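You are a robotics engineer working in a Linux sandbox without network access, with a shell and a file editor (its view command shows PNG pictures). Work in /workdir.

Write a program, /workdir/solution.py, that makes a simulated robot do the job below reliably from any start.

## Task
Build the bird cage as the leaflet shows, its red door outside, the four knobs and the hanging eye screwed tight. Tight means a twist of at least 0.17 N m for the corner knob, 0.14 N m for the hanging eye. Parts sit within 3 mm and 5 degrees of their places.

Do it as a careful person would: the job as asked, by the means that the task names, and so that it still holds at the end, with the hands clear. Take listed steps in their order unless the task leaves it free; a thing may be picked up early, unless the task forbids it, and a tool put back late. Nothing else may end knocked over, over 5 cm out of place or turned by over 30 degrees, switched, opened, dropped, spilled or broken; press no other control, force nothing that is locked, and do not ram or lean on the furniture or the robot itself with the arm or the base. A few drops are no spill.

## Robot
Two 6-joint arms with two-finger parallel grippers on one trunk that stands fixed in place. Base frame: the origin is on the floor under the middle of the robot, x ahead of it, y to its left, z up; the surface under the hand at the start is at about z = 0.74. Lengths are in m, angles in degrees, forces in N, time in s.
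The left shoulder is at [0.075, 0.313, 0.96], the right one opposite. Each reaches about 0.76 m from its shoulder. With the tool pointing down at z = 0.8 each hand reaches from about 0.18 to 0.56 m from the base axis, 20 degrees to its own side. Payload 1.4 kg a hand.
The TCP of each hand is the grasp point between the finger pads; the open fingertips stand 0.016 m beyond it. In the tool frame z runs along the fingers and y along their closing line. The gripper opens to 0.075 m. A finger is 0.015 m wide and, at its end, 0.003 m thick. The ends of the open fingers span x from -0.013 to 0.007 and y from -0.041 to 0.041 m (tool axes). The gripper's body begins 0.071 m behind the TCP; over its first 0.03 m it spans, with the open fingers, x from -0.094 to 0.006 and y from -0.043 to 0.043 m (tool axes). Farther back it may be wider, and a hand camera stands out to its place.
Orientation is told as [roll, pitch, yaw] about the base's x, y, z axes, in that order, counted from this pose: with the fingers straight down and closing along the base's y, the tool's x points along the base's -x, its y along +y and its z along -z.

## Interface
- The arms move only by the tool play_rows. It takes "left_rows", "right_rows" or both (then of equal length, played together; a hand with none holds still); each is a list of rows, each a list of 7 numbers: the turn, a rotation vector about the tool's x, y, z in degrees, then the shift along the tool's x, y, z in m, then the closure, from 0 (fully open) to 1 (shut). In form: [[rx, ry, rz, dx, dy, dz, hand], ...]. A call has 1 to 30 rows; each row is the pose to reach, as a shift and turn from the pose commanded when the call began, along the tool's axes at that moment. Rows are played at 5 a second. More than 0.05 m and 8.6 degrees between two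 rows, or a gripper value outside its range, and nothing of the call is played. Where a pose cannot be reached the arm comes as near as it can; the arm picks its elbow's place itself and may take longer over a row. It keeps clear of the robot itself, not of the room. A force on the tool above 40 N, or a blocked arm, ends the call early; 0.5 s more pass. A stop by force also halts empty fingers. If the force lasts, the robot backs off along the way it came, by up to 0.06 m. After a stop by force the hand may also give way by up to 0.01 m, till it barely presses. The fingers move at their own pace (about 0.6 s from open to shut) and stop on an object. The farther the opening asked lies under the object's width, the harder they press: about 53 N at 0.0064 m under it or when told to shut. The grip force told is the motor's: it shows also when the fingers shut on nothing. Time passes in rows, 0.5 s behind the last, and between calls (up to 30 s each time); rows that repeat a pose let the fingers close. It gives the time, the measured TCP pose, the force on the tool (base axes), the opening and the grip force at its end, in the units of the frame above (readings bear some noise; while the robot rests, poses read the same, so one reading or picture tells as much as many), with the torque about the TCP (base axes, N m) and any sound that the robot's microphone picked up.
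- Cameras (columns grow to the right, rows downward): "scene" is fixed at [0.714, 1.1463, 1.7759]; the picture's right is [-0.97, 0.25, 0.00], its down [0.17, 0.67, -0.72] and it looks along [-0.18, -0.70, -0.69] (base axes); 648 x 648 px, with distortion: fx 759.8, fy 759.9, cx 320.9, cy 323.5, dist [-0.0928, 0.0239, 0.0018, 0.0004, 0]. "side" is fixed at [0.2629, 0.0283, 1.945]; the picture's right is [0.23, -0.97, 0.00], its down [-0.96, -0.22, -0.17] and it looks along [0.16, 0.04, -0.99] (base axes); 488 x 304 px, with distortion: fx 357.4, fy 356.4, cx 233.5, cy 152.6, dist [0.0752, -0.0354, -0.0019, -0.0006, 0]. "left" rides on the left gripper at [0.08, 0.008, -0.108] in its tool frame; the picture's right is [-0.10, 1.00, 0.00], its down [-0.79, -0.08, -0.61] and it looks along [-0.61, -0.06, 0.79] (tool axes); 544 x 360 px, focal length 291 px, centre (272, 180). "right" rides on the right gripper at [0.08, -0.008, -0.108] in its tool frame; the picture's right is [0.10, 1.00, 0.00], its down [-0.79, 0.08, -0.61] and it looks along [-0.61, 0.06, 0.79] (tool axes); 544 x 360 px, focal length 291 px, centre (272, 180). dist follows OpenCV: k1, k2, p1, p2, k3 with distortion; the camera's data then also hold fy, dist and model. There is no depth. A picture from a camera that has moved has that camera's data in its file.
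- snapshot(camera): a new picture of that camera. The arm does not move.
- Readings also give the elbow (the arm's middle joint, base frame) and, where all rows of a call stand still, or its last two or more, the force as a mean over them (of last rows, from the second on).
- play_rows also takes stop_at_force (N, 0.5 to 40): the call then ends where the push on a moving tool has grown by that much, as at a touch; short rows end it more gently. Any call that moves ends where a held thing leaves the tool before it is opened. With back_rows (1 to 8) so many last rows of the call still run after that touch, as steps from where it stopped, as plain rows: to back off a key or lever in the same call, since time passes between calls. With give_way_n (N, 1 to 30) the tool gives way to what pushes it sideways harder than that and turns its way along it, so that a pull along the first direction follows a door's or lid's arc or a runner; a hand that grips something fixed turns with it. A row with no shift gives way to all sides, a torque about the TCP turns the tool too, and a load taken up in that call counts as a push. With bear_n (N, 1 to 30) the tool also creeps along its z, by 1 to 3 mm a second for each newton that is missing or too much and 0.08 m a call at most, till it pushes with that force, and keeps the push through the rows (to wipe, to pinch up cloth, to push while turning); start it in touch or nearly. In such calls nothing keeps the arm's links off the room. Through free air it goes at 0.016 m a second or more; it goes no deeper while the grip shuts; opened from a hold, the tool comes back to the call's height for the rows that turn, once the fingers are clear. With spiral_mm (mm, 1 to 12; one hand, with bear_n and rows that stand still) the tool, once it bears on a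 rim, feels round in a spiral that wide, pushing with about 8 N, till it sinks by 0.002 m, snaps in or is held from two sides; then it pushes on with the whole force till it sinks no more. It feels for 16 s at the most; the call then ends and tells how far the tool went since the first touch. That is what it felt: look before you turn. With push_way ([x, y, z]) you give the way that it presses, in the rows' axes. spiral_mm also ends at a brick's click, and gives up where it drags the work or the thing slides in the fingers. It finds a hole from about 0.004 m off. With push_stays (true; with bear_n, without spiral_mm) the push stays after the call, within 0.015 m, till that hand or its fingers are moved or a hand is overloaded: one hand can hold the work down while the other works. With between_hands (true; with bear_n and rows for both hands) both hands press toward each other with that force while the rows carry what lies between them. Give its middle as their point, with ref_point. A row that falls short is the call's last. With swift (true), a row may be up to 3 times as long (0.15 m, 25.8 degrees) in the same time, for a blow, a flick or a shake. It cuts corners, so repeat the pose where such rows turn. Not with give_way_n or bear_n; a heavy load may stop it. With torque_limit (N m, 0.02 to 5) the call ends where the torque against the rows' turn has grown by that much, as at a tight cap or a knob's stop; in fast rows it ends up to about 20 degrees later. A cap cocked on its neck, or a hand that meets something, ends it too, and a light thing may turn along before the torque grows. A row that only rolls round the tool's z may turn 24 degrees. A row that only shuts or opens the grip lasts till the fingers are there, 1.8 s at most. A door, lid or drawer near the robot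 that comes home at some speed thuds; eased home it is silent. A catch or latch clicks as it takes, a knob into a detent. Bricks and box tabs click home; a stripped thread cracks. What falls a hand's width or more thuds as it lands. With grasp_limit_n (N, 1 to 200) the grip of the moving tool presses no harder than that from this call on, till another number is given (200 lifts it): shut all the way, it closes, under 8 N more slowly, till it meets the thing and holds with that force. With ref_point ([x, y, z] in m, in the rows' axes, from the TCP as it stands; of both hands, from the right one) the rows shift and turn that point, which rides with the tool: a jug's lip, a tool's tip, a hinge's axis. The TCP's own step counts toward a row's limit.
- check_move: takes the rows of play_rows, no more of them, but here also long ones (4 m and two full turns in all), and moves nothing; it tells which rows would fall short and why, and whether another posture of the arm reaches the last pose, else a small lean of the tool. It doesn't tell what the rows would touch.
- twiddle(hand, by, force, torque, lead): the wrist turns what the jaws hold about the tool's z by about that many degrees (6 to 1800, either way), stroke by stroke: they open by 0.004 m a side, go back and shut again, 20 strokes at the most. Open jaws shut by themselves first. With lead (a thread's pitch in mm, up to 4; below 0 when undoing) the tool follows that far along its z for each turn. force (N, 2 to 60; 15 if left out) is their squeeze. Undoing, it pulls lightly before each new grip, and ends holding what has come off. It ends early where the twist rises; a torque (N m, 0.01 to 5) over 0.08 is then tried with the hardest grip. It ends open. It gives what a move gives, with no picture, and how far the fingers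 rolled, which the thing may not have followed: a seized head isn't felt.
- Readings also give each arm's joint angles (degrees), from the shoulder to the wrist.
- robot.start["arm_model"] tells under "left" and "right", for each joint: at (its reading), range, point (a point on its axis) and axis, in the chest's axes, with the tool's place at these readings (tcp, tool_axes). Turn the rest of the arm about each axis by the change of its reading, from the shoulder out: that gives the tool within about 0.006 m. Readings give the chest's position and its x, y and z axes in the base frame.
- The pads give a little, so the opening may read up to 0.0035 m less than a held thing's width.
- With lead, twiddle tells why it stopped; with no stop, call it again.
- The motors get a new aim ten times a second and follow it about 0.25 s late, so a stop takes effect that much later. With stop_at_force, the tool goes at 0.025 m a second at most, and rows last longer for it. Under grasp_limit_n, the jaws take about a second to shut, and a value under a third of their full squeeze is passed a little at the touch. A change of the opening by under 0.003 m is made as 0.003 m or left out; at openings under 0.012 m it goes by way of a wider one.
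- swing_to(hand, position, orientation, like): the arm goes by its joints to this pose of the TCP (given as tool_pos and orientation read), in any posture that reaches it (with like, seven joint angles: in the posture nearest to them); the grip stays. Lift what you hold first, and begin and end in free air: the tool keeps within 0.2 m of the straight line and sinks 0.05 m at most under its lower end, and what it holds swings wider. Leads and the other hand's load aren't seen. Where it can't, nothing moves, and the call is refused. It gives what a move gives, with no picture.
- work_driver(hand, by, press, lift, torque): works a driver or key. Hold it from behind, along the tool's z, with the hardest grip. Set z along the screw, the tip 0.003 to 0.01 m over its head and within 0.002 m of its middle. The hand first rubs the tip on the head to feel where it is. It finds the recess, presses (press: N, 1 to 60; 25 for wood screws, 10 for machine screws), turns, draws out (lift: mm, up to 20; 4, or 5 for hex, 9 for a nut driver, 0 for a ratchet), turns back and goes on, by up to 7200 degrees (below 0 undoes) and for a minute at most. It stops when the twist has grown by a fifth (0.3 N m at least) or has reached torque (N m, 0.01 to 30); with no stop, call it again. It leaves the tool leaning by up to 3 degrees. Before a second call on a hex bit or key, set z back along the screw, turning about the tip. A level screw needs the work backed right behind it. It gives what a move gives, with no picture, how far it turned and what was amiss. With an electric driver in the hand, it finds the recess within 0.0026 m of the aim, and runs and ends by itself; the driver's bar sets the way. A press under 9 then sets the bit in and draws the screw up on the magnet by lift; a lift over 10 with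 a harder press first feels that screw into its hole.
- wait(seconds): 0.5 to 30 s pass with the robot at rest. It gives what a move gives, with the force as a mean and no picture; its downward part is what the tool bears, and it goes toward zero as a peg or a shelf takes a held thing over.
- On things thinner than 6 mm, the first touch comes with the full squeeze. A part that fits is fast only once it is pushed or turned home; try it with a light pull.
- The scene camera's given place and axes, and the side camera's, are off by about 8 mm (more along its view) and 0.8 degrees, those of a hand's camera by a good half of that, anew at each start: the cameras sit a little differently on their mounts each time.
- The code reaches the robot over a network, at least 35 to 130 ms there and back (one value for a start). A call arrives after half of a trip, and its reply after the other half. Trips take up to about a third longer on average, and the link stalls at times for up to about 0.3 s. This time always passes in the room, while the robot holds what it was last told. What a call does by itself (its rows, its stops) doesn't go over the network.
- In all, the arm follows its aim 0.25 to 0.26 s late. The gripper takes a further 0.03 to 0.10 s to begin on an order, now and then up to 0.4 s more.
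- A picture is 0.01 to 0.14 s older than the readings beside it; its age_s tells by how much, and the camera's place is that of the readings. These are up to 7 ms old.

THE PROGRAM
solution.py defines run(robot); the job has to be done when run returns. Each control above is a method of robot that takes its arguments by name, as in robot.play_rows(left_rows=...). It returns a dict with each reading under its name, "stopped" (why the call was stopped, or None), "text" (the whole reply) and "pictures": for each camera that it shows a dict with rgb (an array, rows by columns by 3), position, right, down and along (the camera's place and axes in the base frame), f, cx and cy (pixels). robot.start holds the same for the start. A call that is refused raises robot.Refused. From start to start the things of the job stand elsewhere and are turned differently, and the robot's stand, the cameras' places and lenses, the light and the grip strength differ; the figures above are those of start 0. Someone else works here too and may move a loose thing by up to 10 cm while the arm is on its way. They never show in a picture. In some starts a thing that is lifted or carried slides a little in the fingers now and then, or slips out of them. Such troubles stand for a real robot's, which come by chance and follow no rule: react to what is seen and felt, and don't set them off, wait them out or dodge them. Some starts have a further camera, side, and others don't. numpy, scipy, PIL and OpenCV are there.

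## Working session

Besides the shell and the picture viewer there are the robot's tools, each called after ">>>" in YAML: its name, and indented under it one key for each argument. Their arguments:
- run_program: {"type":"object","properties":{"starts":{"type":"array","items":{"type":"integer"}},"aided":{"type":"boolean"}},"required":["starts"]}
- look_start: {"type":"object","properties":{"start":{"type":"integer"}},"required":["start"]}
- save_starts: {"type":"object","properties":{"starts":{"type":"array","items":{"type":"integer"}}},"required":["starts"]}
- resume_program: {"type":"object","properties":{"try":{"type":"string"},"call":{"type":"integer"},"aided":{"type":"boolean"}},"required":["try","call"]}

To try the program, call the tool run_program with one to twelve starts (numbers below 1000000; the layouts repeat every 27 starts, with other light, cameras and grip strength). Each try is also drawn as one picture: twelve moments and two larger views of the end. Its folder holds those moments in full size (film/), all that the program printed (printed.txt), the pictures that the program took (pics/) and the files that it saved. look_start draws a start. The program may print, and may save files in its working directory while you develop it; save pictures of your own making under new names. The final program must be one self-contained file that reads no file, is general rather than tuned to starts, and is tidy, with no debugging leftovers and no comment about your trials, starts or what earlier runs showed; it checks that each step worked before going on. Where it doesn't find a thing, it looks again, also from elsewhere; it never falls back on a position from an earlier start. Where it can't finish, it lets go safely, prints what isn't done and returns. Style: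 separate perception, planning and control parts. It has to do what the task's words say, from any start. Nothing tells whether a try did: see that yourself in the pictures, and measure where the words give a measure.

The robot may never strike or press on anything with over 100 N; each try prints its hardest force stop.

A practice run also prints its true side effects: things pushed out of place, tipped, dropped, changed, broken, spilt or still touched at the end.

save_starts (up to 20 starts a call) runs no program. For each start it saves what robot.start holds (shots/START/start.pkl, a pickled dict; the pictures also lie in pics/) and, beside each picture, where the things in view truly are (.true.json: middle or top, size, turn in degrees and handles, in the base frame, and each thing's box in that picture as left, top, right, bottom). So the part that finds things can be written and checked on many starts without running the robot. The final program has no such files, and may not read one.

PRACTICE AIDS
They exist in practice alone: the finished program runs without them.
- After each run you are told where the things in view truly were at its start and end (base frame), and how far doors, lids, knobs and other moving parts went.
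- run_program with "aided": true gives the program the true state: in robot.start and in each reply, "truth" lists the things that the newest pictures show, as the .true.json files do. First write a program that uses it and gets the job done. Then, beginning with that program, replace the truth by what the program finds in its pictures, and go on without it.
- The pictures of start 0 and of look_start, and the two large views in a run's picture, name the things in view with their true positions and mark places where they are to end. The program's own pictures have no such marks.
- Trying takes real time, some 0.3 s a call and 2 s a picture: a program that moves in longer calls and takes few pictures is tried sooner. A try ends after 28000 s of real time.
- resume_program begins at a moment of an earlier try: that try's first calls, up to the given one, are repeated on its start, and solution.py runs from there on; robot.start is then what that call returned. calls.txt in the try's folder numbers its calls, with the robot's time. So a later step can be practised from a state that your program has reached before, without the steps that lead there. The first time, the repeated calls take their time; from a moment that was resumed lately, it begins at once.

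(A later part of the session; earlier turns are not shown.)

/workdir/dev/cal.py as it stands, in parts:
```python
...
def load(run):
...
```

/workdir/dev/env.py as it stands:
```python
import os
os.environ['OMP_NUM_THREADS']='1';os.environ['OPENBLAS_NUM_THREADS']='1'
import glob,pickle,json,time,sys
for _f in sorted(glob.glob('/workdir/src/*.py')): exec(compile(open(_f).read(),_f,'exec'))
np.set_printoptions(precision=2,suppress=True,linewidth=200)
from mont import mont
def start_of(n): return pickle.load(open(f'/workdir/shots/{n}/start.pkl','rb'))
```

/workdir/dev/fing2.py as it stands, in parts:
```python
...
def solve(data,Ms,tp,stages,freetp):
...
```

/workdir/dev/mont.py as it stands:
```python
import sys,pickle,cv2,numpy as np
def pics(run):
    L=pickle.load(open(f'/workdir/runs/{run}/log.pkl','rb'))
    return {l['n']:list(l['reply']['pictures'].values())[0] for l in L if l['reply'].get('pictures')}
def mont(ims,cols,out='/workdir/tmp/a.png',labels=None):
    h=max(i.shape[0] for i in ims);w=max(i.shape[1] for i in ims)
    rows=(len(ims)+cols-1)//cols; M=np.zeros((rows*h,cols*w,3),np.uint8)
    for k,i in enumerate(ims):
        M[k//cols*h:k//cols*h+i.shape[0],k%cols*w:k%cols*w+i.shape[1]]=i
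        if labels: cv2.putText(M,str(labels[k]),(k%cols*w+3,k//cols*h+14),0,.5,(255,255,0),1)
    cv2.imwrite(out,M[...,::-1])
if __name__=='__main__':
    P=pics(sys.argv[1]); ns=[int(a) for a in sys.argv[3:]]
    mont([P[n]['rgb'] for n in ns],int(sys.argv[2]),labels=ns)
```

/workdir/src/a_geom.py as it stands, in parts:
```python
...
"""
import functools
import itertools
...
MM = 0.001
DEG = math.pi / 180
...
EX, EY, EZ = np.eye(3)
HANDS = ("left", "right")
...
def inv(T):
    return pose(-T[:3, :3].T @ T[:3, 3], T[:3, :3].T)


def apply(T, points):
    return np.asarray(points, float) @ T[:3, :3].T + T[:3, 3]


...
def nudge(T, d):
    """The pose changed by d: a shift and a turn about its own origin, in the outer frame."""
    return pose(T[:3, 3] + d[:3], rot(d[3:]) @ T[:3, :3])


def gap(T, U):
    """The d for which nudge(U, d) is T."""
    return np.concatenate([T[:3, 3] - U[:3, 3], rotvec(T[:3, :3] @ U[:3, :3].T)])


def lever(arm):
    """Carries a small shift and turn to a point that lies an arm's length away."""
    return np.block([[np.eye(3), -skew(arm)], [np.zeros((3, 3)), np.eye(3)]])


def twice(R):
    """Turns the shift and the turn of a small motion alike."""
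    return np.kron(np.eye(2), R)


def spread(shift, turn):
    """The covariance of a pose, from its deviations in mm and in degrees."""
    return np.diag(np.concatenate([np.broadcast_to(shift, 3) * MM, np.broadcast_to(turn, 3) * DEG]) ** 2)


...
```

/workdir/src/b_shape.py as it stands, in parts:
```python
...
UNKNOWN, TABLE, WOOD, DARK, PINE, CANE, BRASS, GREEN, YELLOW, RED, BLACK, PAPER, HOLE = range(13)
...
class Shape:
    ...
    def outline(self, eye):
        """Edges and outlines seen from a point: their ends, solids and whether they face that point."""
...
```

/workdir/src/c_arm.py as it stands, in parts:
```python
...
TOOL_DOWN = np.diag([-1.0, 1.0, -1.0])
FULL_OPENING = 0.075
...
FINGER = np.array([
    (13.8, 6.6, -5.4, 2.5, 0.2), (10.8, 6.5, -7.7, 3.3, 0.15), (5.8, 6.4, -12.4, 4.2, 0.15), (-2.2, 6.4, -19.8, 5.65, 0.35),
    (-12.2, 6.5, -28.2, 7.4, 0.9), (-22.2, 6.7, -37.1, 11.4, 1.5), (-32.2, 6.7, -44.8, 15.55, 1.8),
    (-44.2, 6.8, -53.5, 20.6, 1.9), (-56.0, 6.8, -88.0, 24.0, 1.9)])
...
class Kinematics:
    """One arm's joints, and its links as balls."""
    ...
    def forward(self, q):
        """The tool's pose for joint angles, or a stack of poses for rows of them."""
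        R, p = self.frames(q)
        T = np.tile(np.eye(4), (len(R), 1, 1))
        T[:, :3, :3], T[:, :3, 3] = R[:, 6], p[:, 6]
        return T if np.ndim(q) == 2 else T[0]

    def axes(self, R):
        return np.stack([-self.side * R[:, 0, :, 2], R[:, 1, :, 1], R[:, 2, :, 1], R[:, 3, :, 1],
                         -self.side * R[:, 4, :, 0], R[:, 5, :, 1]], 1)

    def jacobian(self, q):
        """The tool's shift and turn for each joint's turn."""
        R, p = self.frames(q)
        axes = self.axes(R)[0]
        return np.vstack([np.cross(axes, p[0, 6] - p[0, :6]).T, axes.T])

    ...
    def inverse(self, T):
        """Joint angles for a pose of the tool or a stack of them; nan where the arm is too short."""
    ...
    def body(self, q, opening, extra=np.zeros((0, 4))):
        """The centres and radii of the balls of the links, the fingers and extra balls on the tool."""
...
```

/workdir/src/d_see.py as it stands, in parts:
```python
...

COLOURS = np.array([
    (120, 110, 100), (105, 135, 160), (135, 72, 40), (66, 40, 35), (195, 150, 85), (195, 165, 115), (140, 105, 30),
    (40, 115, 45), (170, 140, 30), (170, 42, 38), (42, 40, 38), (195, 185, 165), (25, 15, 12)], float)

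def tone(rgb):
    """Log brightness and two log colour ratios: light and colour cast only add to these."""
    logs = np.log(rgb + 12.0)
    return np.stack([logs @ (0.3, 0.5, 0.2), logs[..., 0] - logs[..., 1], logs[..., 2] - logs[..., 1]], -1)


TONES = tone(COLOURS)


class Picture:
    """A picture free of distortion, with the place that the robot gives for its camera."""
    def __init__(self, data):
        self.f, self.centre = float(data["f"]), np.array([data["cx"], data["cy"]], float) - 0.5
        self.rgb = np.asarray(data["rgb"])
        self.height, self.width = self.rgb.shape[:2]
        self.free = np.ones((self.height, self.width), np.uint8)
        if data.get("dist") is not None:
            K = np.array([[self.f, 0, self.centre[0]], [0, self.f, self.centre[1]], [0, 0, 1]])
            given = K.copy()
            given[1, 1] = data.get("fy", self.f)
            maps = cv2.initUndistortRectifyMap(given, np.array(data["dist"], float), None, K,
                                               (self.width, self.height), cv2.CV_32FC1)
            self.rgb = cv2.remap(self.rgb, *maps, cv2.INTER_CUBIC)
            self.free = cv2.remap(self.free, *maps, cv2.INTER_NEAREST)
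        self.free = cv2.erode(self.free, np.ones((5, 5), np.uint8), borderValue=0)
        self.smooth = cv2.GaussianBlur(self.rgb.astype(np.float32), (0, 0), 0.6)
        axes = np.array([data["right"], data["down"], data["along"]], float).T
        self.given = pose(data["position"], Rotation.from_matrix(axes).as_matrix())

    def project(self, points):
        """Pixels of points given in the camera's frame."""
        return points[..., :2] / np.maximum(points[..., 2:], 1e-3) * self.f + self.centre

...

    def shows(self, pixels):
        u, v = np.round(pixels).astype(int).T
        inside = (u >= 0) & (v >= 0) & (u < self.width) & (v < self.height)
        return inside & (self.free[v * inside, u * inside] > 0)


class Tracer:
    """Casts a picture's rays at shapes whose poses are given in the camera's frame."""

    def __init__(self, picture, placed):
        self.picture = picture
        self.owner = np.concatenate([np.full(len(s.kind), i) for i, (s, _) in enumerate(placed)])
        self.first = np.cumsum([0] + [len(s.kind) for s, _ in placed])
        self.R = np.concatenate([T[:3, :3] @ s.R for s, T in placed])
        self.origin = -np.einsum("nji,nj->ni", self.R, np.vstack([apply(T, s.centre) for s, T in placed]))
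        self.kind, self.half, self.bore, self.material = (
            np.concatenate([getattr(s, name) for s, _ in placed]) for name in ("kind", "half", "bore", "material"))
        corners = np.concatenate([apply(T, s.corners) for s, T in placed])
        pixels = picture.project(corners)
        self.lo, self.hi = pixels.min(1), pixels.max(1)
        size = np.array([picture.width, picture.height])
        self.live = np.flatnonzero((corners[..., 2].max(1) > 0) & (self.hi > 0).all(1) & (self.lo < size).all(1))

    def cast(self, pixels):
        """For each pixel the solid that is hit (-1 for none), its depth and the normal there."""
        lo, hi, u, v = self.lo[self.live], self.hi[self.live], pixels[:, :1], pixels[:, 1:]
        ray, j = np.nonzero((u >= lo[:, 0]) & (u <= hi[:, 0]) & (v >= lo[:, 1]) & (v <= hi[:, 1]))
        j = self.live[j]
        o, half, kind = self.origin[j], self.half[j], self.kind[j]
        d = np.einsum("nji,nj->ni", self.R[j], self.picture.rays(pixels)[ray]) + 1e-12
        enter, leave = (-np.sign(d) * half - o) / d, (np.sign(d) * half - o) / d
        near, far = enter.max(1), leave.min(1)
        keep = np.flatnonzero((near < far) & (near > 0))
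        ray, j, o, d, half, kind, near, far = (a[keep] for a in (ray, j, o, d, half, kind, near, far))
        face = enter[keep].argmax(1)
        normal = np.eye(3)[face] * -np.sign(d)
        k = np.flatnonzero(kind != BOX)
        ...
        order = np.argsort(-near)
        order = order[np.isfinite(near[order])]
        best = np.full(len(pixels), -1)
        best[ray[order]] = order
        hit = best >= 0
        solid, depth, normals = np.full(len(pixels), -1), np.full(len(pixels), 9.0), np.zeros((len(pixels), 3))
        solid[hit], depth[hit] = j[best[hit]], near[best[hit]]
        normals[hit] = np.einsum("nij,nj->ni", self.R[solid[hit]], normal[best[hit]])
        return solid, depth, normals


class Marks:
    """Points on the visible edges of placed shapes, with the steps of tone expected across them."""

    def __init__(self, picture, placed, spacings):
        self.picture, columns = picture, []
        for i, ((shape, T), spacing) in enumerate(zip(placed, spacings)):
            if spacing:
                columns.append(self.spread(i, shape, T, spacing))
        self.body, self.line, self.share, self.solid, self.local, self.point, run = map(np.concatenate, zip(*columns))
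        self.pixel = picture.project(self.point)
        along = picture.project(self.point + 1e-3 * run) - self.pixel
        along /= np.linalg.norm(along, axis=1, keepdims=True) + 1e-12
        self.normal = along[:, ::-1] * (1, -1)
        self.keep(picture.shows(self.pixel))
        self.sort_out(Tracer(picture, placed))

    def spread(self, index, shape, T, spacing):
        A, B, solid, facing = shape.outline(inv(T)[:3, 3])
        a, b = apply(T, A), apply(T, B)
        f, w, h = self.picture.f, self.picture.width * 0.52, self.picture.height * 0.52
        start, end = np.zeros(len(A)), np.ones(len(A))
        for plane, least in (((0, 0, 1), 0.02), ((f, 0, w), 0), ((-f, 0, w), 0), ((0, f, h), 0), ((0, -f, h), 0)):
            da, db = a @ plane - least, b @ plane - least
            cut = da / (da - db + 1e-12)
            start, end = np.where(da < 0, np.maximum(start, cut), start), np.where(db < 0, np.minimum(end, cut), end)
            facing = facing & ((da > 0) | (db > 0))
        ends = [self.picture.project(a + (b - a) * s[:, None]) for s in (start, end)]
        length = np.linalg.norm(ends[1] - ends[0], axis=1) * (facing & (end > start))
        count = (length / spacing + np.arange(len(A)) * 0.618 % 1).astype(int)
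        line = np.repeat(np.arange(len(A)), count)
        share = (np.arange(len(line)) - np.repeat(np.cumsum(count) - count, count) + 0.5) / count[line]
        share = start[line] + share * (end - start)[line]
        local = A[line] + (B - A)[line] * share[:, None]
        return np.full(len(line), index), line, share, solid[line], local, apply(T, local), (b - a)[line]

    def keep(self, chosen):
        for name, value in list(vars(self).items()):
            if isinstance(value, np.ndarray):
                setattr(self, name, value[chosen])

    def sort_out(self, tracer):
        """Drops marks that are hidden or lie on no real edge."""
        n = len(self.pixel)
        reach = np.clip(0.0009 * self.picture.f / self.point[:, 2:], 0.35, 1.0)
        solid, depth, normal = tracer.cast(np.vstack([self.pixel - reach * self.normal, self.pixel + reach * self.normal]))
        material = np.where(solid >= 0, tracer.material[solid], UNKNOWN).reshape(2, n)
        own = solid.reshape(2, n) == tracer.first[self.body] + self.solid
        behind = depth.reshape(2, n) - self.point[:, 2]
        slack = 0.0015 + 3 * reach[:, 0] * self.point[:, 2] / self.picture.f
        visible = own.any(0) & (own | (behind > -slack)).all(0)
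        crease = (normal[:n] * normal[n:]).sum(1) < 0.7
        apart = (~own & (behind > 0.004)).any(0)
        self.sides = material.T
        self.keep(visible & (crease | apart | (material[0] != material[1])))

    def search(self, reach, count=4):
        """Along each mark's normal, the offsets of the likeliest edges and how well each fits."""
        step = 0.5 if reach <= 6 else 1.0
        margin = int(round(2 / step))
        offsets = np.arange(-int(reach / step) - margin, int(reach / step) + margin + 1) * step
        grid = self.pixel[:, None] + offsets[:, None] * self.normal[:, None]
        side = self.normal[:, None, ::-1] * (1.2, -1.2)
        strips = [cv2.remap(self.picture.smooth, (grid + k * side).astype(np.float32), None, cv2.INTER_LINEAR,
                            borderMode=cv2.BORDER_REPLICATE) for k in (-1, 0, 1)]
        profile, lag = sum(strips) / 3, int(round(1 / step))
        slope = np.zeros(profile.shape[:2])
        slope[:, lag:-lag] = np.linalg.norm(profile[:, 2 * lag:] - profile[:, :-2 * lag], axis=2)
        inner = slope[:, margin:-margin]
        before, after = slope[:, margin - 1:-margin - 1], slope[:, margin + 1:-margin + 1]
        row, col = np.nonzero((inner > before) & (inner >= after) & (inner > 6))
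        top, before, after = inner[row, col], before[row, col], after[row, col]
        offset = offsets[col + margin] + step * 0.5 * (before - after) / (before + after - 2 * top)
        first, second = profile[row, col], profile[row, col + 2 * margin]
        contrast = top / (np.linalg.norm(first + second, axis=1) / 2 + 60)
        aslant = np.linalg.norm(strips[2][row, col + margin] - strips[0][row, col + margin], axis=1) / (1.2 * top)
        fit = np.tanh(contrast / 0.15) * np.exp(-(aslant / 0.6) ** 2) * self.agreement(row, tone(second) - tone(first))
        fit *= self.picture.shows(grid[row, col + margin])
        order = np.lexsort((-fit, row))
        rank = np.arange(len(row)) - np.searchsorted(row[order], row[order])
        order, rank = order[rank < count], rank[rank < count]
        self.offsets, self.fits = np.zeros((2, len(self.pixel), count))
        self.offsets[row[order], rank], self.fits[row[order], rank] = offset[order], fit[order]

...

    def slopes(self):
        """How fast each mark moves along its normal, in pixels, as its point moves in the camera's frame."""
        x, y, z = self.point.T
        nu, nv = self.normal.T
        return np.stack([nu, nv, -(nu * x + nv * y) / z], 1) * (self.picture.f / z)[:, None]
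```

```bash
cd /workdir/src; python - <<'EOF'
s=open('d_see.py').read()
a=s.index('COLOURS = '); b=s.index('def tone(rgb)')
s=s[:a]+'''# For each material: its tone, and how much that varies in brightness, in saturation and in hue.
TONES, TONE_SPREADS = np.hsplit(np.array([
    (4.7, 0.08, -0.12, 0.7, 0.3, 0.2), (4.85, -0.14, 0.06, 0.45, 0.09, 0.04), (4.5, 0.42, -0.37, 0.4, 0.14, 0.06),
    (3.85, 0.32, -0.24, 0.4, 0.15, 0.08), (4.9, 0.25, -0.42, 0.4, 0.09, 0.05), (4.85, 0.21, -0.31, 0.4, 0.1, 0.05),
    (4.45, 0.25, -0.75, 0.5, 0.28, 0.08), (4.4, -0.64, -0.6, 0.4, 0.16, 0.08), (4.45, 0.17, -1.05, 0.45, 0.35, 0.08),
    (4.5, 0.86, -0.14, 0.4, 0.2, 0.07), (3.9, 0.03, -0.06, 0.5, 0.08, 0.06), (5.2, 0.05, -0.1, 0.4, 0.08, 0.06),
    (3.4, 0.2, -0.15, 0.5, 0.2, 0.1)]), 2)
GREY = np.array([0.03, -0.08])
PALM_ROW = 283


'''+s[b:]
s=s.replace('''TONES = tone(COLOURS)


''','')
a=s.index('        self.free = np.ones((self.height'); b=s.index('        if data.get("dist")')
s=s[:a]+'        valid = np.ones((self.height, self.width), np.uint8)\n'+s[b:]
s=s.replace('''            self.free = cv2.remap(self.free, *maps, cv2.INTER_NEAREST)
        self.free = cv2.erode(self.free, np.ones((5, 5), np.uint8), borderValue=0)
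''','''            valid = cv2.remap(valid, *maps, cv2.INTER_NEAREST)
        self.sight = cv2.erode(valid, np.ones((5, 5), np.uint8), borderValue=0) * np.float32(99)
''')
a=s.index('    def shows(self, pixels):'); b=s.index('class Tracer:')
s=s[:a]+'''    def hide(self, centres, radii):
        """Notes that balls of the robot, given in the camera's frame, block the sight."""
        blocked = np.full_like(self.sight, 99)
        for i in np.argsort(-centres[:, 2]):
            if centres[i, 2] > 0.02:
                size = self.f * radii[i] * np.linalg.norm(centres[i]) / centres[i, 2] ** 2 + 2
                cv2.circle(blocked, tuple(np.round(self.project(centres[i])).astype(int)), int(size), centres[i, 2], -1)
        self.sight = np.minimum(self.sight, blocked)

    def shows(self, pixels, depth):
        """Whether points at these pixels and depths are in the picture and not behind the robot."""
        u, v = np.round(pixels).astype(int).T
        inside = (u >= 0) & (v >= 0) & (u < self.width) & (v < self.height)
        return inside & (self.sight[v * inside, u * inside] > depth)


'''+s[b:]
s=s.replace('''        lo, hi, u, v = self.lo[self.live], self.hi[self.live], pixels[:, :1], pixels[:, 1:]
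        ray, j = np.nonzero((u >= lo[:, 0]) & (u <= hi[:, 0]) & (v >= lo[:, 1]) & (v <= hi[:, 1]))
        j = self.live[j]
''','''        near = (self.hi >= pixels.min(0, initial=9999)) & (self.lo <= pixels.max(0, initial=0))
        live = np.flatnonzero(self.ahead & near.all(1))
        lo, hi, u, v = self.lo[live], self.hi[live], pixels[:, :1], pixels[:, 1:]
        ray, j = np.nonzero((u >= lo[:, 0]) & (u <= hi[:, 0]) & (v >= lo[:, 1]) & (v <= hi[:, 1]))
        j = live[j]
''')
s=s.replace('''        size = np.array([picture.width, picture.height])
        self.live = np.flatnonzero((corners[..., 2].max(1) > 0) & (self.hi > 0).all(1) & (self.lo < size).all(1))
''','''        self.ahead = corners[..., 2].max(1) > 0
''')
s=s.replace("        self.owner = np.concatenate([np.full(len(s.kind), i) for i, (s, _) in enumerate(placed)])\n","")
s=s.replace('''        return solid, depth, normals

''','''        return solid, depth, normals

    def render(self):
        """The material and the depth at each pixel."""
        height, width = self.picture.height, self.picture.width
        material, depth = np.zeros((height // 2, width // 2), np.uint8), np.zeros((height // 2, width // 2), np.float32)
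        for top, left in itertools.product(range(0, height // 2, 40), range(0, width // 2, 40)):
            v, u = np.mgrid[top:min(top + 40, height // 2), left:min(left + 40, width // 2)].reshape(2, -1)
            solid, depth[v, u], _ = self.cast(np.column_stack([u, v]) * 2 + 0.5)
            material[v, u] = np.where(solid >= 0, self.material[solid], UNKNOWN)
        return [cv2.resize(image, (width, height), interpolation=cv2.INTER_NEAREST) for image in (material, depth)]

''')
a=s.index('class Marks:')
s=s[:a]+'''class Marks:
    """Points on the visible edges of placed shapes, with the steps of tone expected across them."""

    def __init__(self, picture, placed, chosen):
        self.picture = picture
        columns = [self.scatter(i, *placed[i]) for i in chosen]
        self.body, self.solid, self.point, run = map(np.concatenate, zip(*columns))
        self.aim(run)
        self.keep(picture.shows(self.pixel, self.point[:, 2]))
        self.sort_out(Tracer(picture, placed))

    def scatter(self, index, shape, T):
        """Marks at even spacing along the part of a shape's outline that lies in the picture."""
        A, B, solid, facing = shape.outline(inv(T)[:3, 3])
        a, b = apply(T, A), apply(T, B)
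        f, w, h = self.picture.f, self.picture.width * 0.52, self.picture.height * 0.52
        start, end = np.zeros(len(A)), np.ones(len(A))
        for plane, least in (((0, 0, 1), 0.02), ((f, 0, w), 0), ((-f, 0, w), 0), ((0, f, h), 0), ((0, -f, h), 0)):
            da, db = a @ plane - least, b @ plane - least
            cut = da / (da - db + 1e-12)
            start, end = np.where(da < 0, np.maximum(start, cut), start), np.where(db < 0, np.minimum(end, cut), end)
            facing = facing & ((da > 0) | (db > 0))
        first, last = (a + (b - a) * share[:, None] for share in (start, end))
        length = np.linalg.norm(self.picture.project(last) - self.picture.project(first), axis=1) * (facing & (end > start))
        spacing = np.clip(length.sum() / 250, 1.5, 7)
        count = (length / spacing + np.arange(len(A)) * 0.618 % 1).astype(int)
        line = np.repeat(np.arange(len(A)), count)
        share = (np.arange(len(line)) - np.repeat(np.cumsum(count) - count, count) + 0.5) / count[line]
        share = share * first[line, 2] / (share * first[line, 2] + (1 - share) * last[line, 2])
        return np.full(len(line), index), solid[line], first[line] + (last - first)[line] * share[:, None], (b - a)[line]

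    def aim(self, run):
        self.pixel = self.picture.project(self.point)
        along = self.picture.project(self.point + 1e-3 * run) - self.pixel
        self.normal = along[:, ::-1] * (1, -1) / (np.linalg.norm(along, axis=1, keepdims=True) + 1e-12)

    def keep(self, chosen):
        for name, value in list(vars(self).items()):
            if isinstance(value, np.ndarray):
                setattr(self, name, value[chosen])

    def sort_out(self, tracer):
        """Drops marks that are hidden or lie on no real edge."""
        n = len(self.pixel)
        reach = np.clip(0.0009 * self.picture.f / self.point[:, 2:], 0.35, 1.0)
        pixels = np.vstack([self.pixel - reach * self.normal, self.pixel + reach * self.normal])
        solid, depth, normal = tracer.cast(pixels)
        material = np.where((solid >= 0) & self.picture.shows(pixels, depth), tracer.material[solid], UNKNOWN).reshape(2, n)
        own = solid.reshape(2, n) == tracer.first[self.body] + self.solid
        behind = depth.reshape(2, n) - self.point[:, 2]
        slack = 0.0015 + 3 * reach[:, 0] * self.point[:, 2] / self.picture.f
        visible = own.any(0) & (own | (behind > -slack)).all(0)
        crease = (normal[:n] * normal[n:]).sum(1) < 0.7
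        apart = (~own & (behind > 0.004)).any(0)
        self.sides, self.outward = material.T, own[0] - 1.0 * own[1]
        self.keep(visible & (crease | apart | (material[0] != material[1])))

'''+s[s.index('    def search(self, reach'):s.index('    def slopes(self):')]+'''    def slopes(self, rows, origin):
        """How fast marks move along their normals, in pixels, as their body shifts and turns about a point."""
        point, normal = self.point[rows], self.normal[rows]
        pull = np.column_stack([normal, -(normal * point[:, :2]).sum(1) / point[:, 2]]) * self.picture.f / point[:, 2:]
        return np.hstack([pull, np.cross(point - origin, pull)])

    def seek(self, slopes, mean, precision, reach, rng):
        """The move of the marks' body, within reach, that brings most of them onto edges."""
        rows = rng.permutation(len(slopes))[:300]
        slopes, metric = slopes[rows], slopes.T @ slopes / len(slopes)
        cells, moves = np.arange(-int(reach) - 1, int(reach) + 2), np.zeros((1, 6))
        for jitter in reach / 3 * np.array([1, 0.4, 0.25, 0.15, 0.1, 0.06]):
            near = (cells[:, None] - self.offsets[rows, None]) / max(min(jitter, reach / 6), 1)
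            table = (self.fits[rows, None] / (1 + near ** 2)).max(2) * (np.abs(cells) <= reach)
            root = np.linalg.cholesky(np.linalg.inv(precision + 2 * metric / jitter ** 2))
            count = 1500 if len(moves) == 1 else 600
            moves = np.vstack([moves, moves[rng.integers(len(moves), size=count)] + rng.normal(size=(count, 6)) @ root.T])
            hits = np.clip(np.rint(moves @ slopes.T).astype(int) - cells[0], 0, len(cells) - 1)
            score = table[np.arange(len(rows)), hits].sum(1) - 0.25 * ((moves - mean) @ precision * (moves - mean)).sum(1)
            moves = moves[np.argsort(-score)[:25]]
        return moves[0]

    def settle(self, rows, slopes, mean, precision, move, widths):
        """Robust least squares for the move of the marks' body; gives it with the edges' evidence."""
        offsets, fits, index = self.offsets[rows], self.fits[rows], np.arange(len(rows))
        scale = MM * self.picture.f / self.point[rows, 2]
        heading = np.floor(np.arctan2(*self.normal[rows].T) * 4 / math.pi + 0.5).astype(int) % 4
        edge = np.unique((self.body[rows] * 100 + self.solid[rows]) * 4 + heading, return_inverse=True)[1]
        swell = self.outward[rows] * np.hypot(0.25, 0.1 * scale)
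        slopes, move = np.column_stack([slopes, swell]), np.append(move, 0)
        for width in widths:
            weights = fits / (1 + ((offsets - (slopes @ move)[:, None]) / width) ** 2) ** 2
            best = weights.argmax(1)
            weight = weights[index, best]
            trust = weight / (0.15 * width ** 2 + np.bincount(edge, weight)[edge] * (0.12 ** 2 + (0.1 * scale) ** 2))
            H, b = slopes.T @ (slopes * trust[:, None]), slopes.T @ (trust * offsets[index, best])
            H[6, 6] += 1
            sharpness, pull = H[:6, :6] - np.outer(H[6, :6], H[6, :6]) / H[6, 6], b[:6] - H[6, :6] * b[6] / H[6, 6]
            move[:6] = np.linalg.solve(sharpness + precision, pull + precision @ mean)
            move[6] = (b[6] - H[6, :6] @ move[:6]) / H[6, 6]
        return Evidence(move[:6], sharpness, pull, self.support(rows, slopes @ move, 1 + 0.15 * scale), len(rows))

    def support(self, rows, shifts, width):
        """The share of the expected edges that are there."""
        found = (self.fits[rows] / (1 + ((self.offsets[rows] - shifts[:, None]) / width[:, None]) ** 2) ** 2).max(1)
        sides = self.sides[rows]
        due = np.where(sides[:, 0] == sides[:, 1], 0.25, np.where((sides == UNKNOWN).any(1), 0.5, 1.0))
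        return float((found * due).sum() / (due * np.maximum(due, 0.5)).sum())


Evidence = collections.namedtuple("Evidence", "move sharpness pull support count")


class FingerMarks(Marks):
    """Marks on the outline of a hand's own open fingers, which are darker than what lies behind them."""

    def __init__(self, picture, tool, opening):
        self.picture, lines = picture, []
        z, front, back, thick, setback = FINGER[:-1].T * MM
        for k in PAIR:
            outer = np.column_stack([front, k * (thick + opening / 2), z])
            inner = np.column_stack([back, k * (setback + opening / 2), z])
            lines += [(a, b, (0, k, 0)) for a, b in zip(outer, outer[1:])] + [(a, b, (0, -k, 0)) for a, b in zip(inner, inner[1:])]
            lines.append(((front[0], k * opening / 2, z[0]), outer[0], EZ))
        a, b, out = (np.repeat(column, 6, axis=0) for column in zip(*lines))
        local = a + (b - a) * (np.arange(len(a))[:, None] % 6 + 0.5) / 6
        self.point, self.solid, self.body = apply(tool, local), np.arange(len(a)) // 6, np.zeros(len(a), int)
        self.aim((b - a) @ tool[:3, :3].T)
        self.normal *= np.sign(((picture.project(apply(tool, local + MM * out)) - self.pixel) * self.normal).sum(1))[:, None]
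        self.sides, self.outward = np.tile((BLACK, TABLE), (len(a), 1)), np.full(len(a), 0.3)

    def agreement(self, row, seen):
        return np.tanh(np.maximum(seen[:, 0], 0) / 0.4)


def fit_body(make_marks, T, covariance, reach, rng):
    """Fits a rigid body, from coarse to fine, whose pose in the camera's frame is expected to be T."""
    precision, guess = np.linalg.inv(covariance), T
    while True:
        marks, mean, move = make_marks(guess), gap(T, guess), np.zeros(6)
        rows = np.arange(len(marks.pixel))
        if len(rows) < 6:
            return guess, None
        marks.search(reach, 6 if reach > 6 else 3)
        slopes = marks.slopes(rows, guess[:3, 3])
        if reach <= 4:
            return guess, marks.settle(rows, slopes, mean, precision, move, (1.5, 1.0, 0.8, 0.8))
        move = marks.seek(slopes, mean, precision, reach, rng)
        guess = nudge(guess, marks.settle(rows, slopes, mean, precision, move, np.full(3, max(reach / 10, 1))).move)
        reach = max(reach / 2.5, 4)
'''
s=s.replace("fit *= self.picture.shows(grid[row, col + margin])","fit *= self.picture.shows(grid[row, col + margin], self.point[row, 2])")
open('d_see.py','w').write(s)
EOF
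sed -i 's/^import functools/import collections\nimport functools/' a_geom.py
cat > f_world.py <<'EOF'


# ---------------------------------------------------------------------------- perception: the model of the room

STATE_SIZE = 240
ON_TABLE = spread((1, 1, 0.15), (0.05, 0.05, 1))
SUPPORTED = 0.2


class Belief:
    """One Gaussian over the errors of all that is estimated: arms, cameras and things."""

    def __init__(self):
        self.cov, self.owners, self.used = np.zeros((STATE_SIZE, STATE_SIZE)), [], 0

    def add(self, owner, covariance):
        span = slice(self.used, self.used + len(covariance))
        self.cov[span, span], self.used = covariance, span.stop
        self.owners.append(owner)
        return span

    def renew(self, span, slopes, noise):
        """Makes a span of the errors a linear function of the present errors, plus noise."""
        rows = slopes @ self.cov
        self.cov[span], self.cov[:, span] = rows, rows.T
        self.cov[span, span] = rows @ slopes.T + noise

    def learn(self, slopes, sharpness, pull):
        """Takes in a measurement of slopes @ errors, given by its information matrix and vector."""
        cross = self.cov @ slopes.T
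        gain = np.linalg.inv(np.eye(len(pull)) + sharpness @ slopes @ cross)
        change = cross @ gain @ pull
        self.cov -= cross @ gain @ sharpness @ cross.T
        self.cov = (self.cov + self.cov.T) / 2
        for owner in self.owners:
            owner.correct(change[owner.span])


class Room:
    """The base frame."""

    def pose(self):
        return np.eye(4)

    def slopes(self):
        """How the pose shifts and turns with the belief's errors."""
        return np.zeros((6, STATE_SIZE))

    def seen_from(self, other):
        """The pose in another frame, and its slopes there."""
        T, F = self.pose(), other.pose()
        return inv(F) @ T, twice(F[:3, :3].T) @ (self.slopes() - lever(T[:3, 3] - F[:3, 3]) @ other.slopes())


class Frame(Room):
    """A frame that rides on a parent, at a pose that is estimated."""

    def __init__(self, belief, parent, local, covariance):
        self.belief, self.parent, self.local = belief, parent, local
        self.span = belief.add(self, covariance)

    def pose(self):
        return self.parent.pose() @ self.local

    def slopes(self):
        R = self.parent.pose()[:3, :3]
        slopes = lever(R @ self.local[:3, 3]) @ self.parent.slopes()
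        slopes[:, self.span] += twice(R)
        return slopes

    def correct(self, change):
        self.local = nudge(self.local, change)

    def reset(self, parent, local, covariance):
        self.parent, self.local = parent, local
        self.belief.renew(self.span, np.zeros((6, STATE_SIZE)), covariance)

    def attach(self, parent):
        self.local, slopes = self.seen_from(parent)
        self.parent = parent
        self.belief.renew(self.span, slopes, 0)

    def loosen(self, covariance, about=(0, 0, 0)):
        """Allows for an unseen move about one of its own points, given along the parent's axes."""
        carry = lever(-self.local[:3, :3] @ about)
        self.belief.cov[self.span, self.span] += carry @ covariance @ carry.T


class Tool(Room):
    """An arm's true tool frame: its joints are off by offsets, drift, sag and backlash, its foot by a pose."""

    DRIFT = np.array([0.05, 0.04, 0.04, 0.05, 0.06, 0.06]) * DEG

    def __init__(self, belief, hand):
        self.belief, self.arm, self.hand = belief, Kinematics(hand), hand
        self.arm.foot = nudge(self.arm.foot, np.array([0, 0, 0, 0.1, -0.9, 0]) * DEG)
        self.errors = np.array([np.zeros(6), np.zeros(6), (0, 0.05, 0.1, 0.35, 1.7, 0), (-0.15, -0.02, 0, 0, -0.05, -0.02)]) * DEG
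        sizes = np.concatenate([np.array([0.7, 0.7, 0.7, 3.5, 1.5, 2.7]) * DEG, self.DRIFT,
                                np.array([0, 0.04, 0.1, 0.3, 0.5, 0.3, 0.05, 0.02, 0.02, 0.02, 0.04, 0.03]) * DEG,
                                np.full(3, 0.006), np.array([0.3, 0.5, 0.05]) * DEG])
        root = np.diag(sizes)
        working = self.arm.inverse(pose((0.4, 0.25 * self.arm.side, 0.85), TOOL_DOWN))
        root[24:27, :6] = -self.arm.jacobian(working)[:3] * sizes[:6]
        self.span = belief.add(self, root @ root.T)
        self.reading, self.lash, self.opening, self.cache = working, np.zeros(6), FULL_OPENING, None

    def read(self, reading, opening, way=()):
        """Takes in new readings of the joints, which got there by the given way."""
        steps = np.diff(np.vstack([self.reading, *way, reading]), axis=0)
        for step in steps[:-1] if len(way) else steps:
            self.lash = np.clip(self.lash + step / (0.3 * DEG), -1, 1)
        kept = math.exp(-np.linalg.norm(steps, axis=1).sum() / (15 * DEG))
        drift = slice(self.span.start + 6, self.span.start + 12)
        self.belief.renew(drift, kept * np.eye(STATE_SIZE)[drift], (1 - kept ** 2) * np.diag(self.DRIFT ** 2))
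        self.errors[1] *= kept
        self.reading, self.opening, self.cache = reading, opening, None

    def strain(self, size):
        """Allows for the links' bending under a new load or a touch."""
        drift = slice(self.span.start + 6, self.span.start + 12)
        self.belief.cov[drift, drift] += np.diag((size * np.array([0.5, 0.3, 0.3, 0.6, 1, 1])) ** 2)

    def state(self):
        if self.cache is None:
            weight = self.arm.weight(self.reading + self.errors[0])
            factors = np.array([np.ones(6), np.ones(6), weight, self.lash])
            q = self.reading + (factors * self.errors).sum(0)
            T, slopes = self.arm.forward(q), np.zeros((6, STATE_SIZE))
            slopes[:, self.span] = np.hstack([np.tile(self.arm.jacobian(q), 4) * factors.ravel(),
                                              lever(T[:3, 3] - self.arm.foot[:3, 3])])
            self.cache = q, T, slopes
        return self.cache

    def joints(self):
        return self.state()[0]

    def pose(self):
        return self.state()[1]

    def slopes(self):
        return self.state()[2]

    def readings_at(self, q, lash=0.0):
        """What the joints read when they truly stand at q."""
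        return q - self.errors[0] - self.errors[1] - self.errors[2] * self.arm.weight(q) - self.errors[3] * lash

    def correct(self, change):
        self.errors += change[:24].reshape(4, 6)
        self.arm.foot, self.cache = nudge(self.arm.foot, change[24:]), None


class Thing(Frame):
    """A part of the kit or of the furniture."""

    def __init__(self, belief, parent, name):
        super().__init__(belief, parent, np.eye(4), ON_TABLE)
        self.name, self.kind = name, KINDS[name.split()[0]]
        self.known = self.fitted = False

    def middle(self):
        return apply(self.pose(), self.kind.middle)


class World:
    """What is known of the arms, the cameras and the things, and how pictures improve on it."""

    COUNTS = {"cup": 2, "perch": 2, "post": 4, "short": 2, "knob": 4}

    def __init__(self):
        self.belief, self.room, self.rng = Belief(), Room(), np.random.default_rng(1)
        self.tools = {hand: Tool(self.belief, hand) for hand in HANDS}
        self.cameras = {hand: Frame(self.belief, tool, tool.arm.mount, spread((3, 3, 4.5), 0.3)) for hand, tool in self.tools.items()}
        names = [f"{kind} {k + 1}" if kind in self.COUNTS else kind for kind in KINDS for k in range(self.COUNTS.get(kind, 1))]
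        self.things = {name: Thing(self.belief, self.room, name) for name in names}

    def known(self):
        return [thing for thing in self.things.values() if thing.known]

    def all(self, kind):
        return [thing for thing in self.things.values() if thing.kind is KINDS[kind]]

    def take(self, name, data):
        """Makes a picture of a camera's data, with the robot blanked out."""
        picture = Picture(data)
        if name not in self.cameras:
            self.cameras[name] = Frame(self.belief, self.room, picture.given, spread(9, 0.7))
        picture.name, picture.camera = name, self.cameras[name]
        into = inv(picture.camera.pose())
        for hand, tool in self.tools.items():
            centres, radii = tool.arm.body(tool.joints(), tool.opening)
            slopes = tool.seen_from(picture.camera)[1][:3]
            doubt = 1.5 * math.sqrt(np.linalg.eigvalsh(slopes @ self.belief.cov @ slopes.T)[-1])
            first = len(tool.arm.balls) if hand == name else 0
            picture.hide(apply(into, centres[0, first:]), 1.2 * radii[first:] + doubt + 0.5 * MM)
        if name in HANDS:
            picture.sight[PALM_ROW:] = 0
        return picture

    def sight_fingers(self, hand, data):
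        """Learns from the outline of a hand's open fingers how its camera sits on it."""
        picture, tool = Picture(data), self.tools[hand]
        T, slopes = tool.seen_from(self.cameras[hand])
        guess, evidence = fit_body(lambda U: FingerMarks(picture, U, tool.opening), T, slopes @ self.belief.cov @ slopes.T,
                                   36, self.rng)
        if evidence.support > 0.45:
            self.take_in(T, slopes, guess, evidence, spread(0.15, 0.15))
        return evidence.support

    def take_in(self, T, slopes, guess, evidence, floor):
        """Takes in the evidence of edges that were sought round a guess, trusting it less where it surprises."""
        expected = slopes @ self.belief.cov @ slopes.T
        pull = evidence.pull - evidence.sharpness @ gap(T, guess)
        move = expected @ np.linalg.solve(np.eye(6) + evidence.sharpness @ (expected + floor), pull)
        surprise = move @ np.linalg.solve(expected + 1e-12 * np.eye(6), move)
        soften = np.linalg.inv(np.eye(6) + evidence.sharpness @ (floor + max(surprise / 16 - 1, 0) * expected))
        self.belief.learn(slopes, soften @ evidence.sharpness, soften @ pull)

    def placed(self, picture, things):
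        into = inv(picture.camera.pose())
        return [(thing.kind.shape, into @ thing.pose()) for thing in things]

    def blur(self, marks, rows, slopes, origin):
        """By how many pixels marks may be off."""
        rates = marks.slopes(rows, origin)
        return math.sqrt(np.mean(rates @ (slopes @ self.belief.cov @ slopes.T) * rates) * 6)

    def observe(self, picture, only=None):
        """Fits the known things to a picture; gives the support that each thing in view finds there."""
        things, supports, leaders = self.known(), {}, set()
        pending = [i for i, thing in enumerate(things) if only is None or thing in only]
        while pending:
            placed = self.placed(picture, things)
            marks = Marks(picture, placed, pending)
            rows = {i: np.flatnonzero(marks.body == i) for i in pending}
            pending = [i for i in pending if len(rows[i]) >= 10]
            blurs = {i: self.blur(marks, rows[i], things[i].seen_from(picture.camera)[1], placed[i][1][:3, 3]) for i in pending}
            done = sorted((i for i in pending if blurs[i] < 1.6), key=lambda i: -len(rows[i]))
            if done:
                marks.search(4, 3)
                for i in done:
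                    supports[things[i]] = self.refine(marks, rows[i], things[i], placed[i][1])
            elif pending:
                lead = min(pending, key=lambda i: blurs[i] / len(rows[i]) ** 2)
                into = twice(inv(picture.camera.pose())[:3, :3] @ things[lead].pose()[:3, :3])
                group = [i for i in pending if i == lead or lead not in leaders and self.blur(
                    marks, rows[i], into @ things[i].seen_from(things[lead])[1], placed[i][1][:3, 3]) < min(3, blurs[lead] / 2)]
                support = self.lock(picture, things[lead], placed, lead, group, blurs[lead])
                leaders.add(lead)
                if len(group) == 1:
                    supports[things[lead]], done = support, [lead]
            pending = [i for i in pending if i not in done]
        return supports

    def floor(self, picture, T):
        """The part of a fit's error that more edges do not lessen."""
        distance = max(np.linalg.norm(T[:3, 3]), 0.1)
        return spread(0.05 + 0.12 * distance / picture.f / MM, 0.05)

    def refine(self, marks, rows, thing, guess):
        T, slopes = thing.seen_from(marks.picture.camera)
        mean, precision = gap(T, guess), np.linalg.inv(slopes @ self.belief.cov @ slopes.T + self.floor(marks.picture, T))
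        evidence = marks.settle(rows, marks.slopes(rows, guess[:3, 3]), mean, precision, mean, (2, 1.4, 1, 0.8, 0.8))
        if evidence.support > SUPPORTED:
            self.take_in(T, slopes, guess, evidence, self.floor(marks.picture, T))
        return evidence.support

    def lock(self, picture, thing, placed, lead, group, blur):
        """Seeks a thing whose place is in doubt, together with those that are well known relative to it."""
        T, slopes = thing.seen_from(picture.camera)

        def make_marks(U):
            carry = U @ inv(T)
            return Marks(picture, [(shape, carry @ V if i in group else V) for i, (shape, V) in enumerate(placed)], group)

        floor = self.floor(picture, T) * (1 if len(group) == 1 else 9)
        guess, evidence = fit_body(make_marks, T, slopes @ self.belief.cov @ slopes.T + floor, min(3.5 * blur, 60), self.rng)
        if evidence and evidence.support > SUPPORTED:
            self.take_in(T, slopes, guess, evidence, floor)
        return evidence.support if evidence else 0.0
EOF
cat >> ../dev/env.py <<'EOF'
def reading_of(d,h):
    T=pose(d[h+'_tool_pos'],Rotation.from_euler('xyz',d[h+'_orientation'],degrees=True).as_matrix()@TOOL_DOWN)
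    return Kinematics(h).inverse(T)
def world_of(d):
    w=World()
    for h in HANDS: w.tools[h].read(reading_of(d,h),d[h+'_opening']); w.tools[h].lash[:]=0
    return w
def overlay(w,pic,k=1,only=None,crop=None):
    th=w.known(); im=(255*(pic.rgb/255.)**.8).astype('uint8'); im[pic.sight<50]=im[pic.sight<50]*(.8,.8,1)
    im=cv2.resize(im,None,fx=k,fy=k,interpolation=cv2.INTER_CUBIC)
    if th:
      M=Marks(pic,w.placed(pic,th),[i for i,t in enumerate(th) if only is None or t.name in only]); M.search(3,2)
      ok=(M.fits/(1+M.offsets**2)**2).max(1)
      for p,n,o in zip(M.pixel,M.normal,ok):
        q=(p+.5)*k-.5; t=n[::-1]*(1,-1)*k*.6
        cv2.line(im,tuple(((q-t)*16).astype(int)),tuple(((q+t)*16).astype(int)),(0,255,255) if o>.2 else (255,0,255),1,cv2.LINE_AA,4)
    return im
def truth(start):
    T={}
    for f in glob.glob(f'/workdir/shots/{start}/pics/*.true.json'):
        for t in json.load(open(f))['things']: T[(t['name'],tuple(t['centre']))]=t
    nm={'cage base':'base','cage floor insert':'tray','short cage panel':'short','long cage panel':'long','doorway cage panel':'doorway','corner post':'post','perch':'perch','seed cup':'cup','cage roof':'roof','cage door':'door'}
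    return [(nm[t['name']],t) for t in T.values()]
EOF
cd ../dev; cat > t.py <<'EOF'
from env import *
G=[];t=time.time()
for s in range(40):
    d=start_of(s); w=world_of(d)
    for h in HANDS:
        r=w.sight_fingers(h,d['pictures'][h]); g=gap(w.cameras[h].local,w.tools[h].arm.mount); sp=w.cameras[h].span
        G.append(np.r_[g[:3]*1e3,g[3:]/DEG,r])
G=np.array(G);print(np.sort(G[:,6]),time.time()-t); print(G.mean(0),G.std(0),np.abs(G).max(0)); c=np.sqrt(np.diag(w.belief.cov[sp,sp]));print(c[:3]*1e3,c[3:]/DEG)
EOF
python t.py
```

```text
[0.41 0.43 0.46 0.47 0.49 0.49 0.52 0.53 0.53 0.54 0.56 0.57 0.57 0.57 0.58 0.58 0.58 0.58 0.58 0.58 0.59 0.59 0.61 0.61 0.61 0.62 0.62 0.62 0.63 0.63 0.63 0.64 0.64 0.64 0.64 0.64 0.64 0.65 0.65
 0.65 0.65 0.66 0.66 0.66 0.66 0.67 0.67 0.67 0.67 0.67 0.67 0.68 0.68 0.68 0.68 0.69 0.69 0.69 0.69 0.69 0.69 0.7  0.7  0.7  0.7  0.71 0.71 0.71 0.71 0.72 0.72 0.72 0.73 0.73 0.73 0.73 0.73 0.73
 0.73 0.75] 2.9316534996032715
[ 0.19 -0.03  0.37  0.01 -0.14  0.01  0.64] [3.4  2.84 4.49 0.2  0.17 0.17 0.07] [7.72 7.62 9.74 0.47 0.55 0.4  0.75]
[0.34 0.55 0.35] [0.17 0.16 0.19]
```

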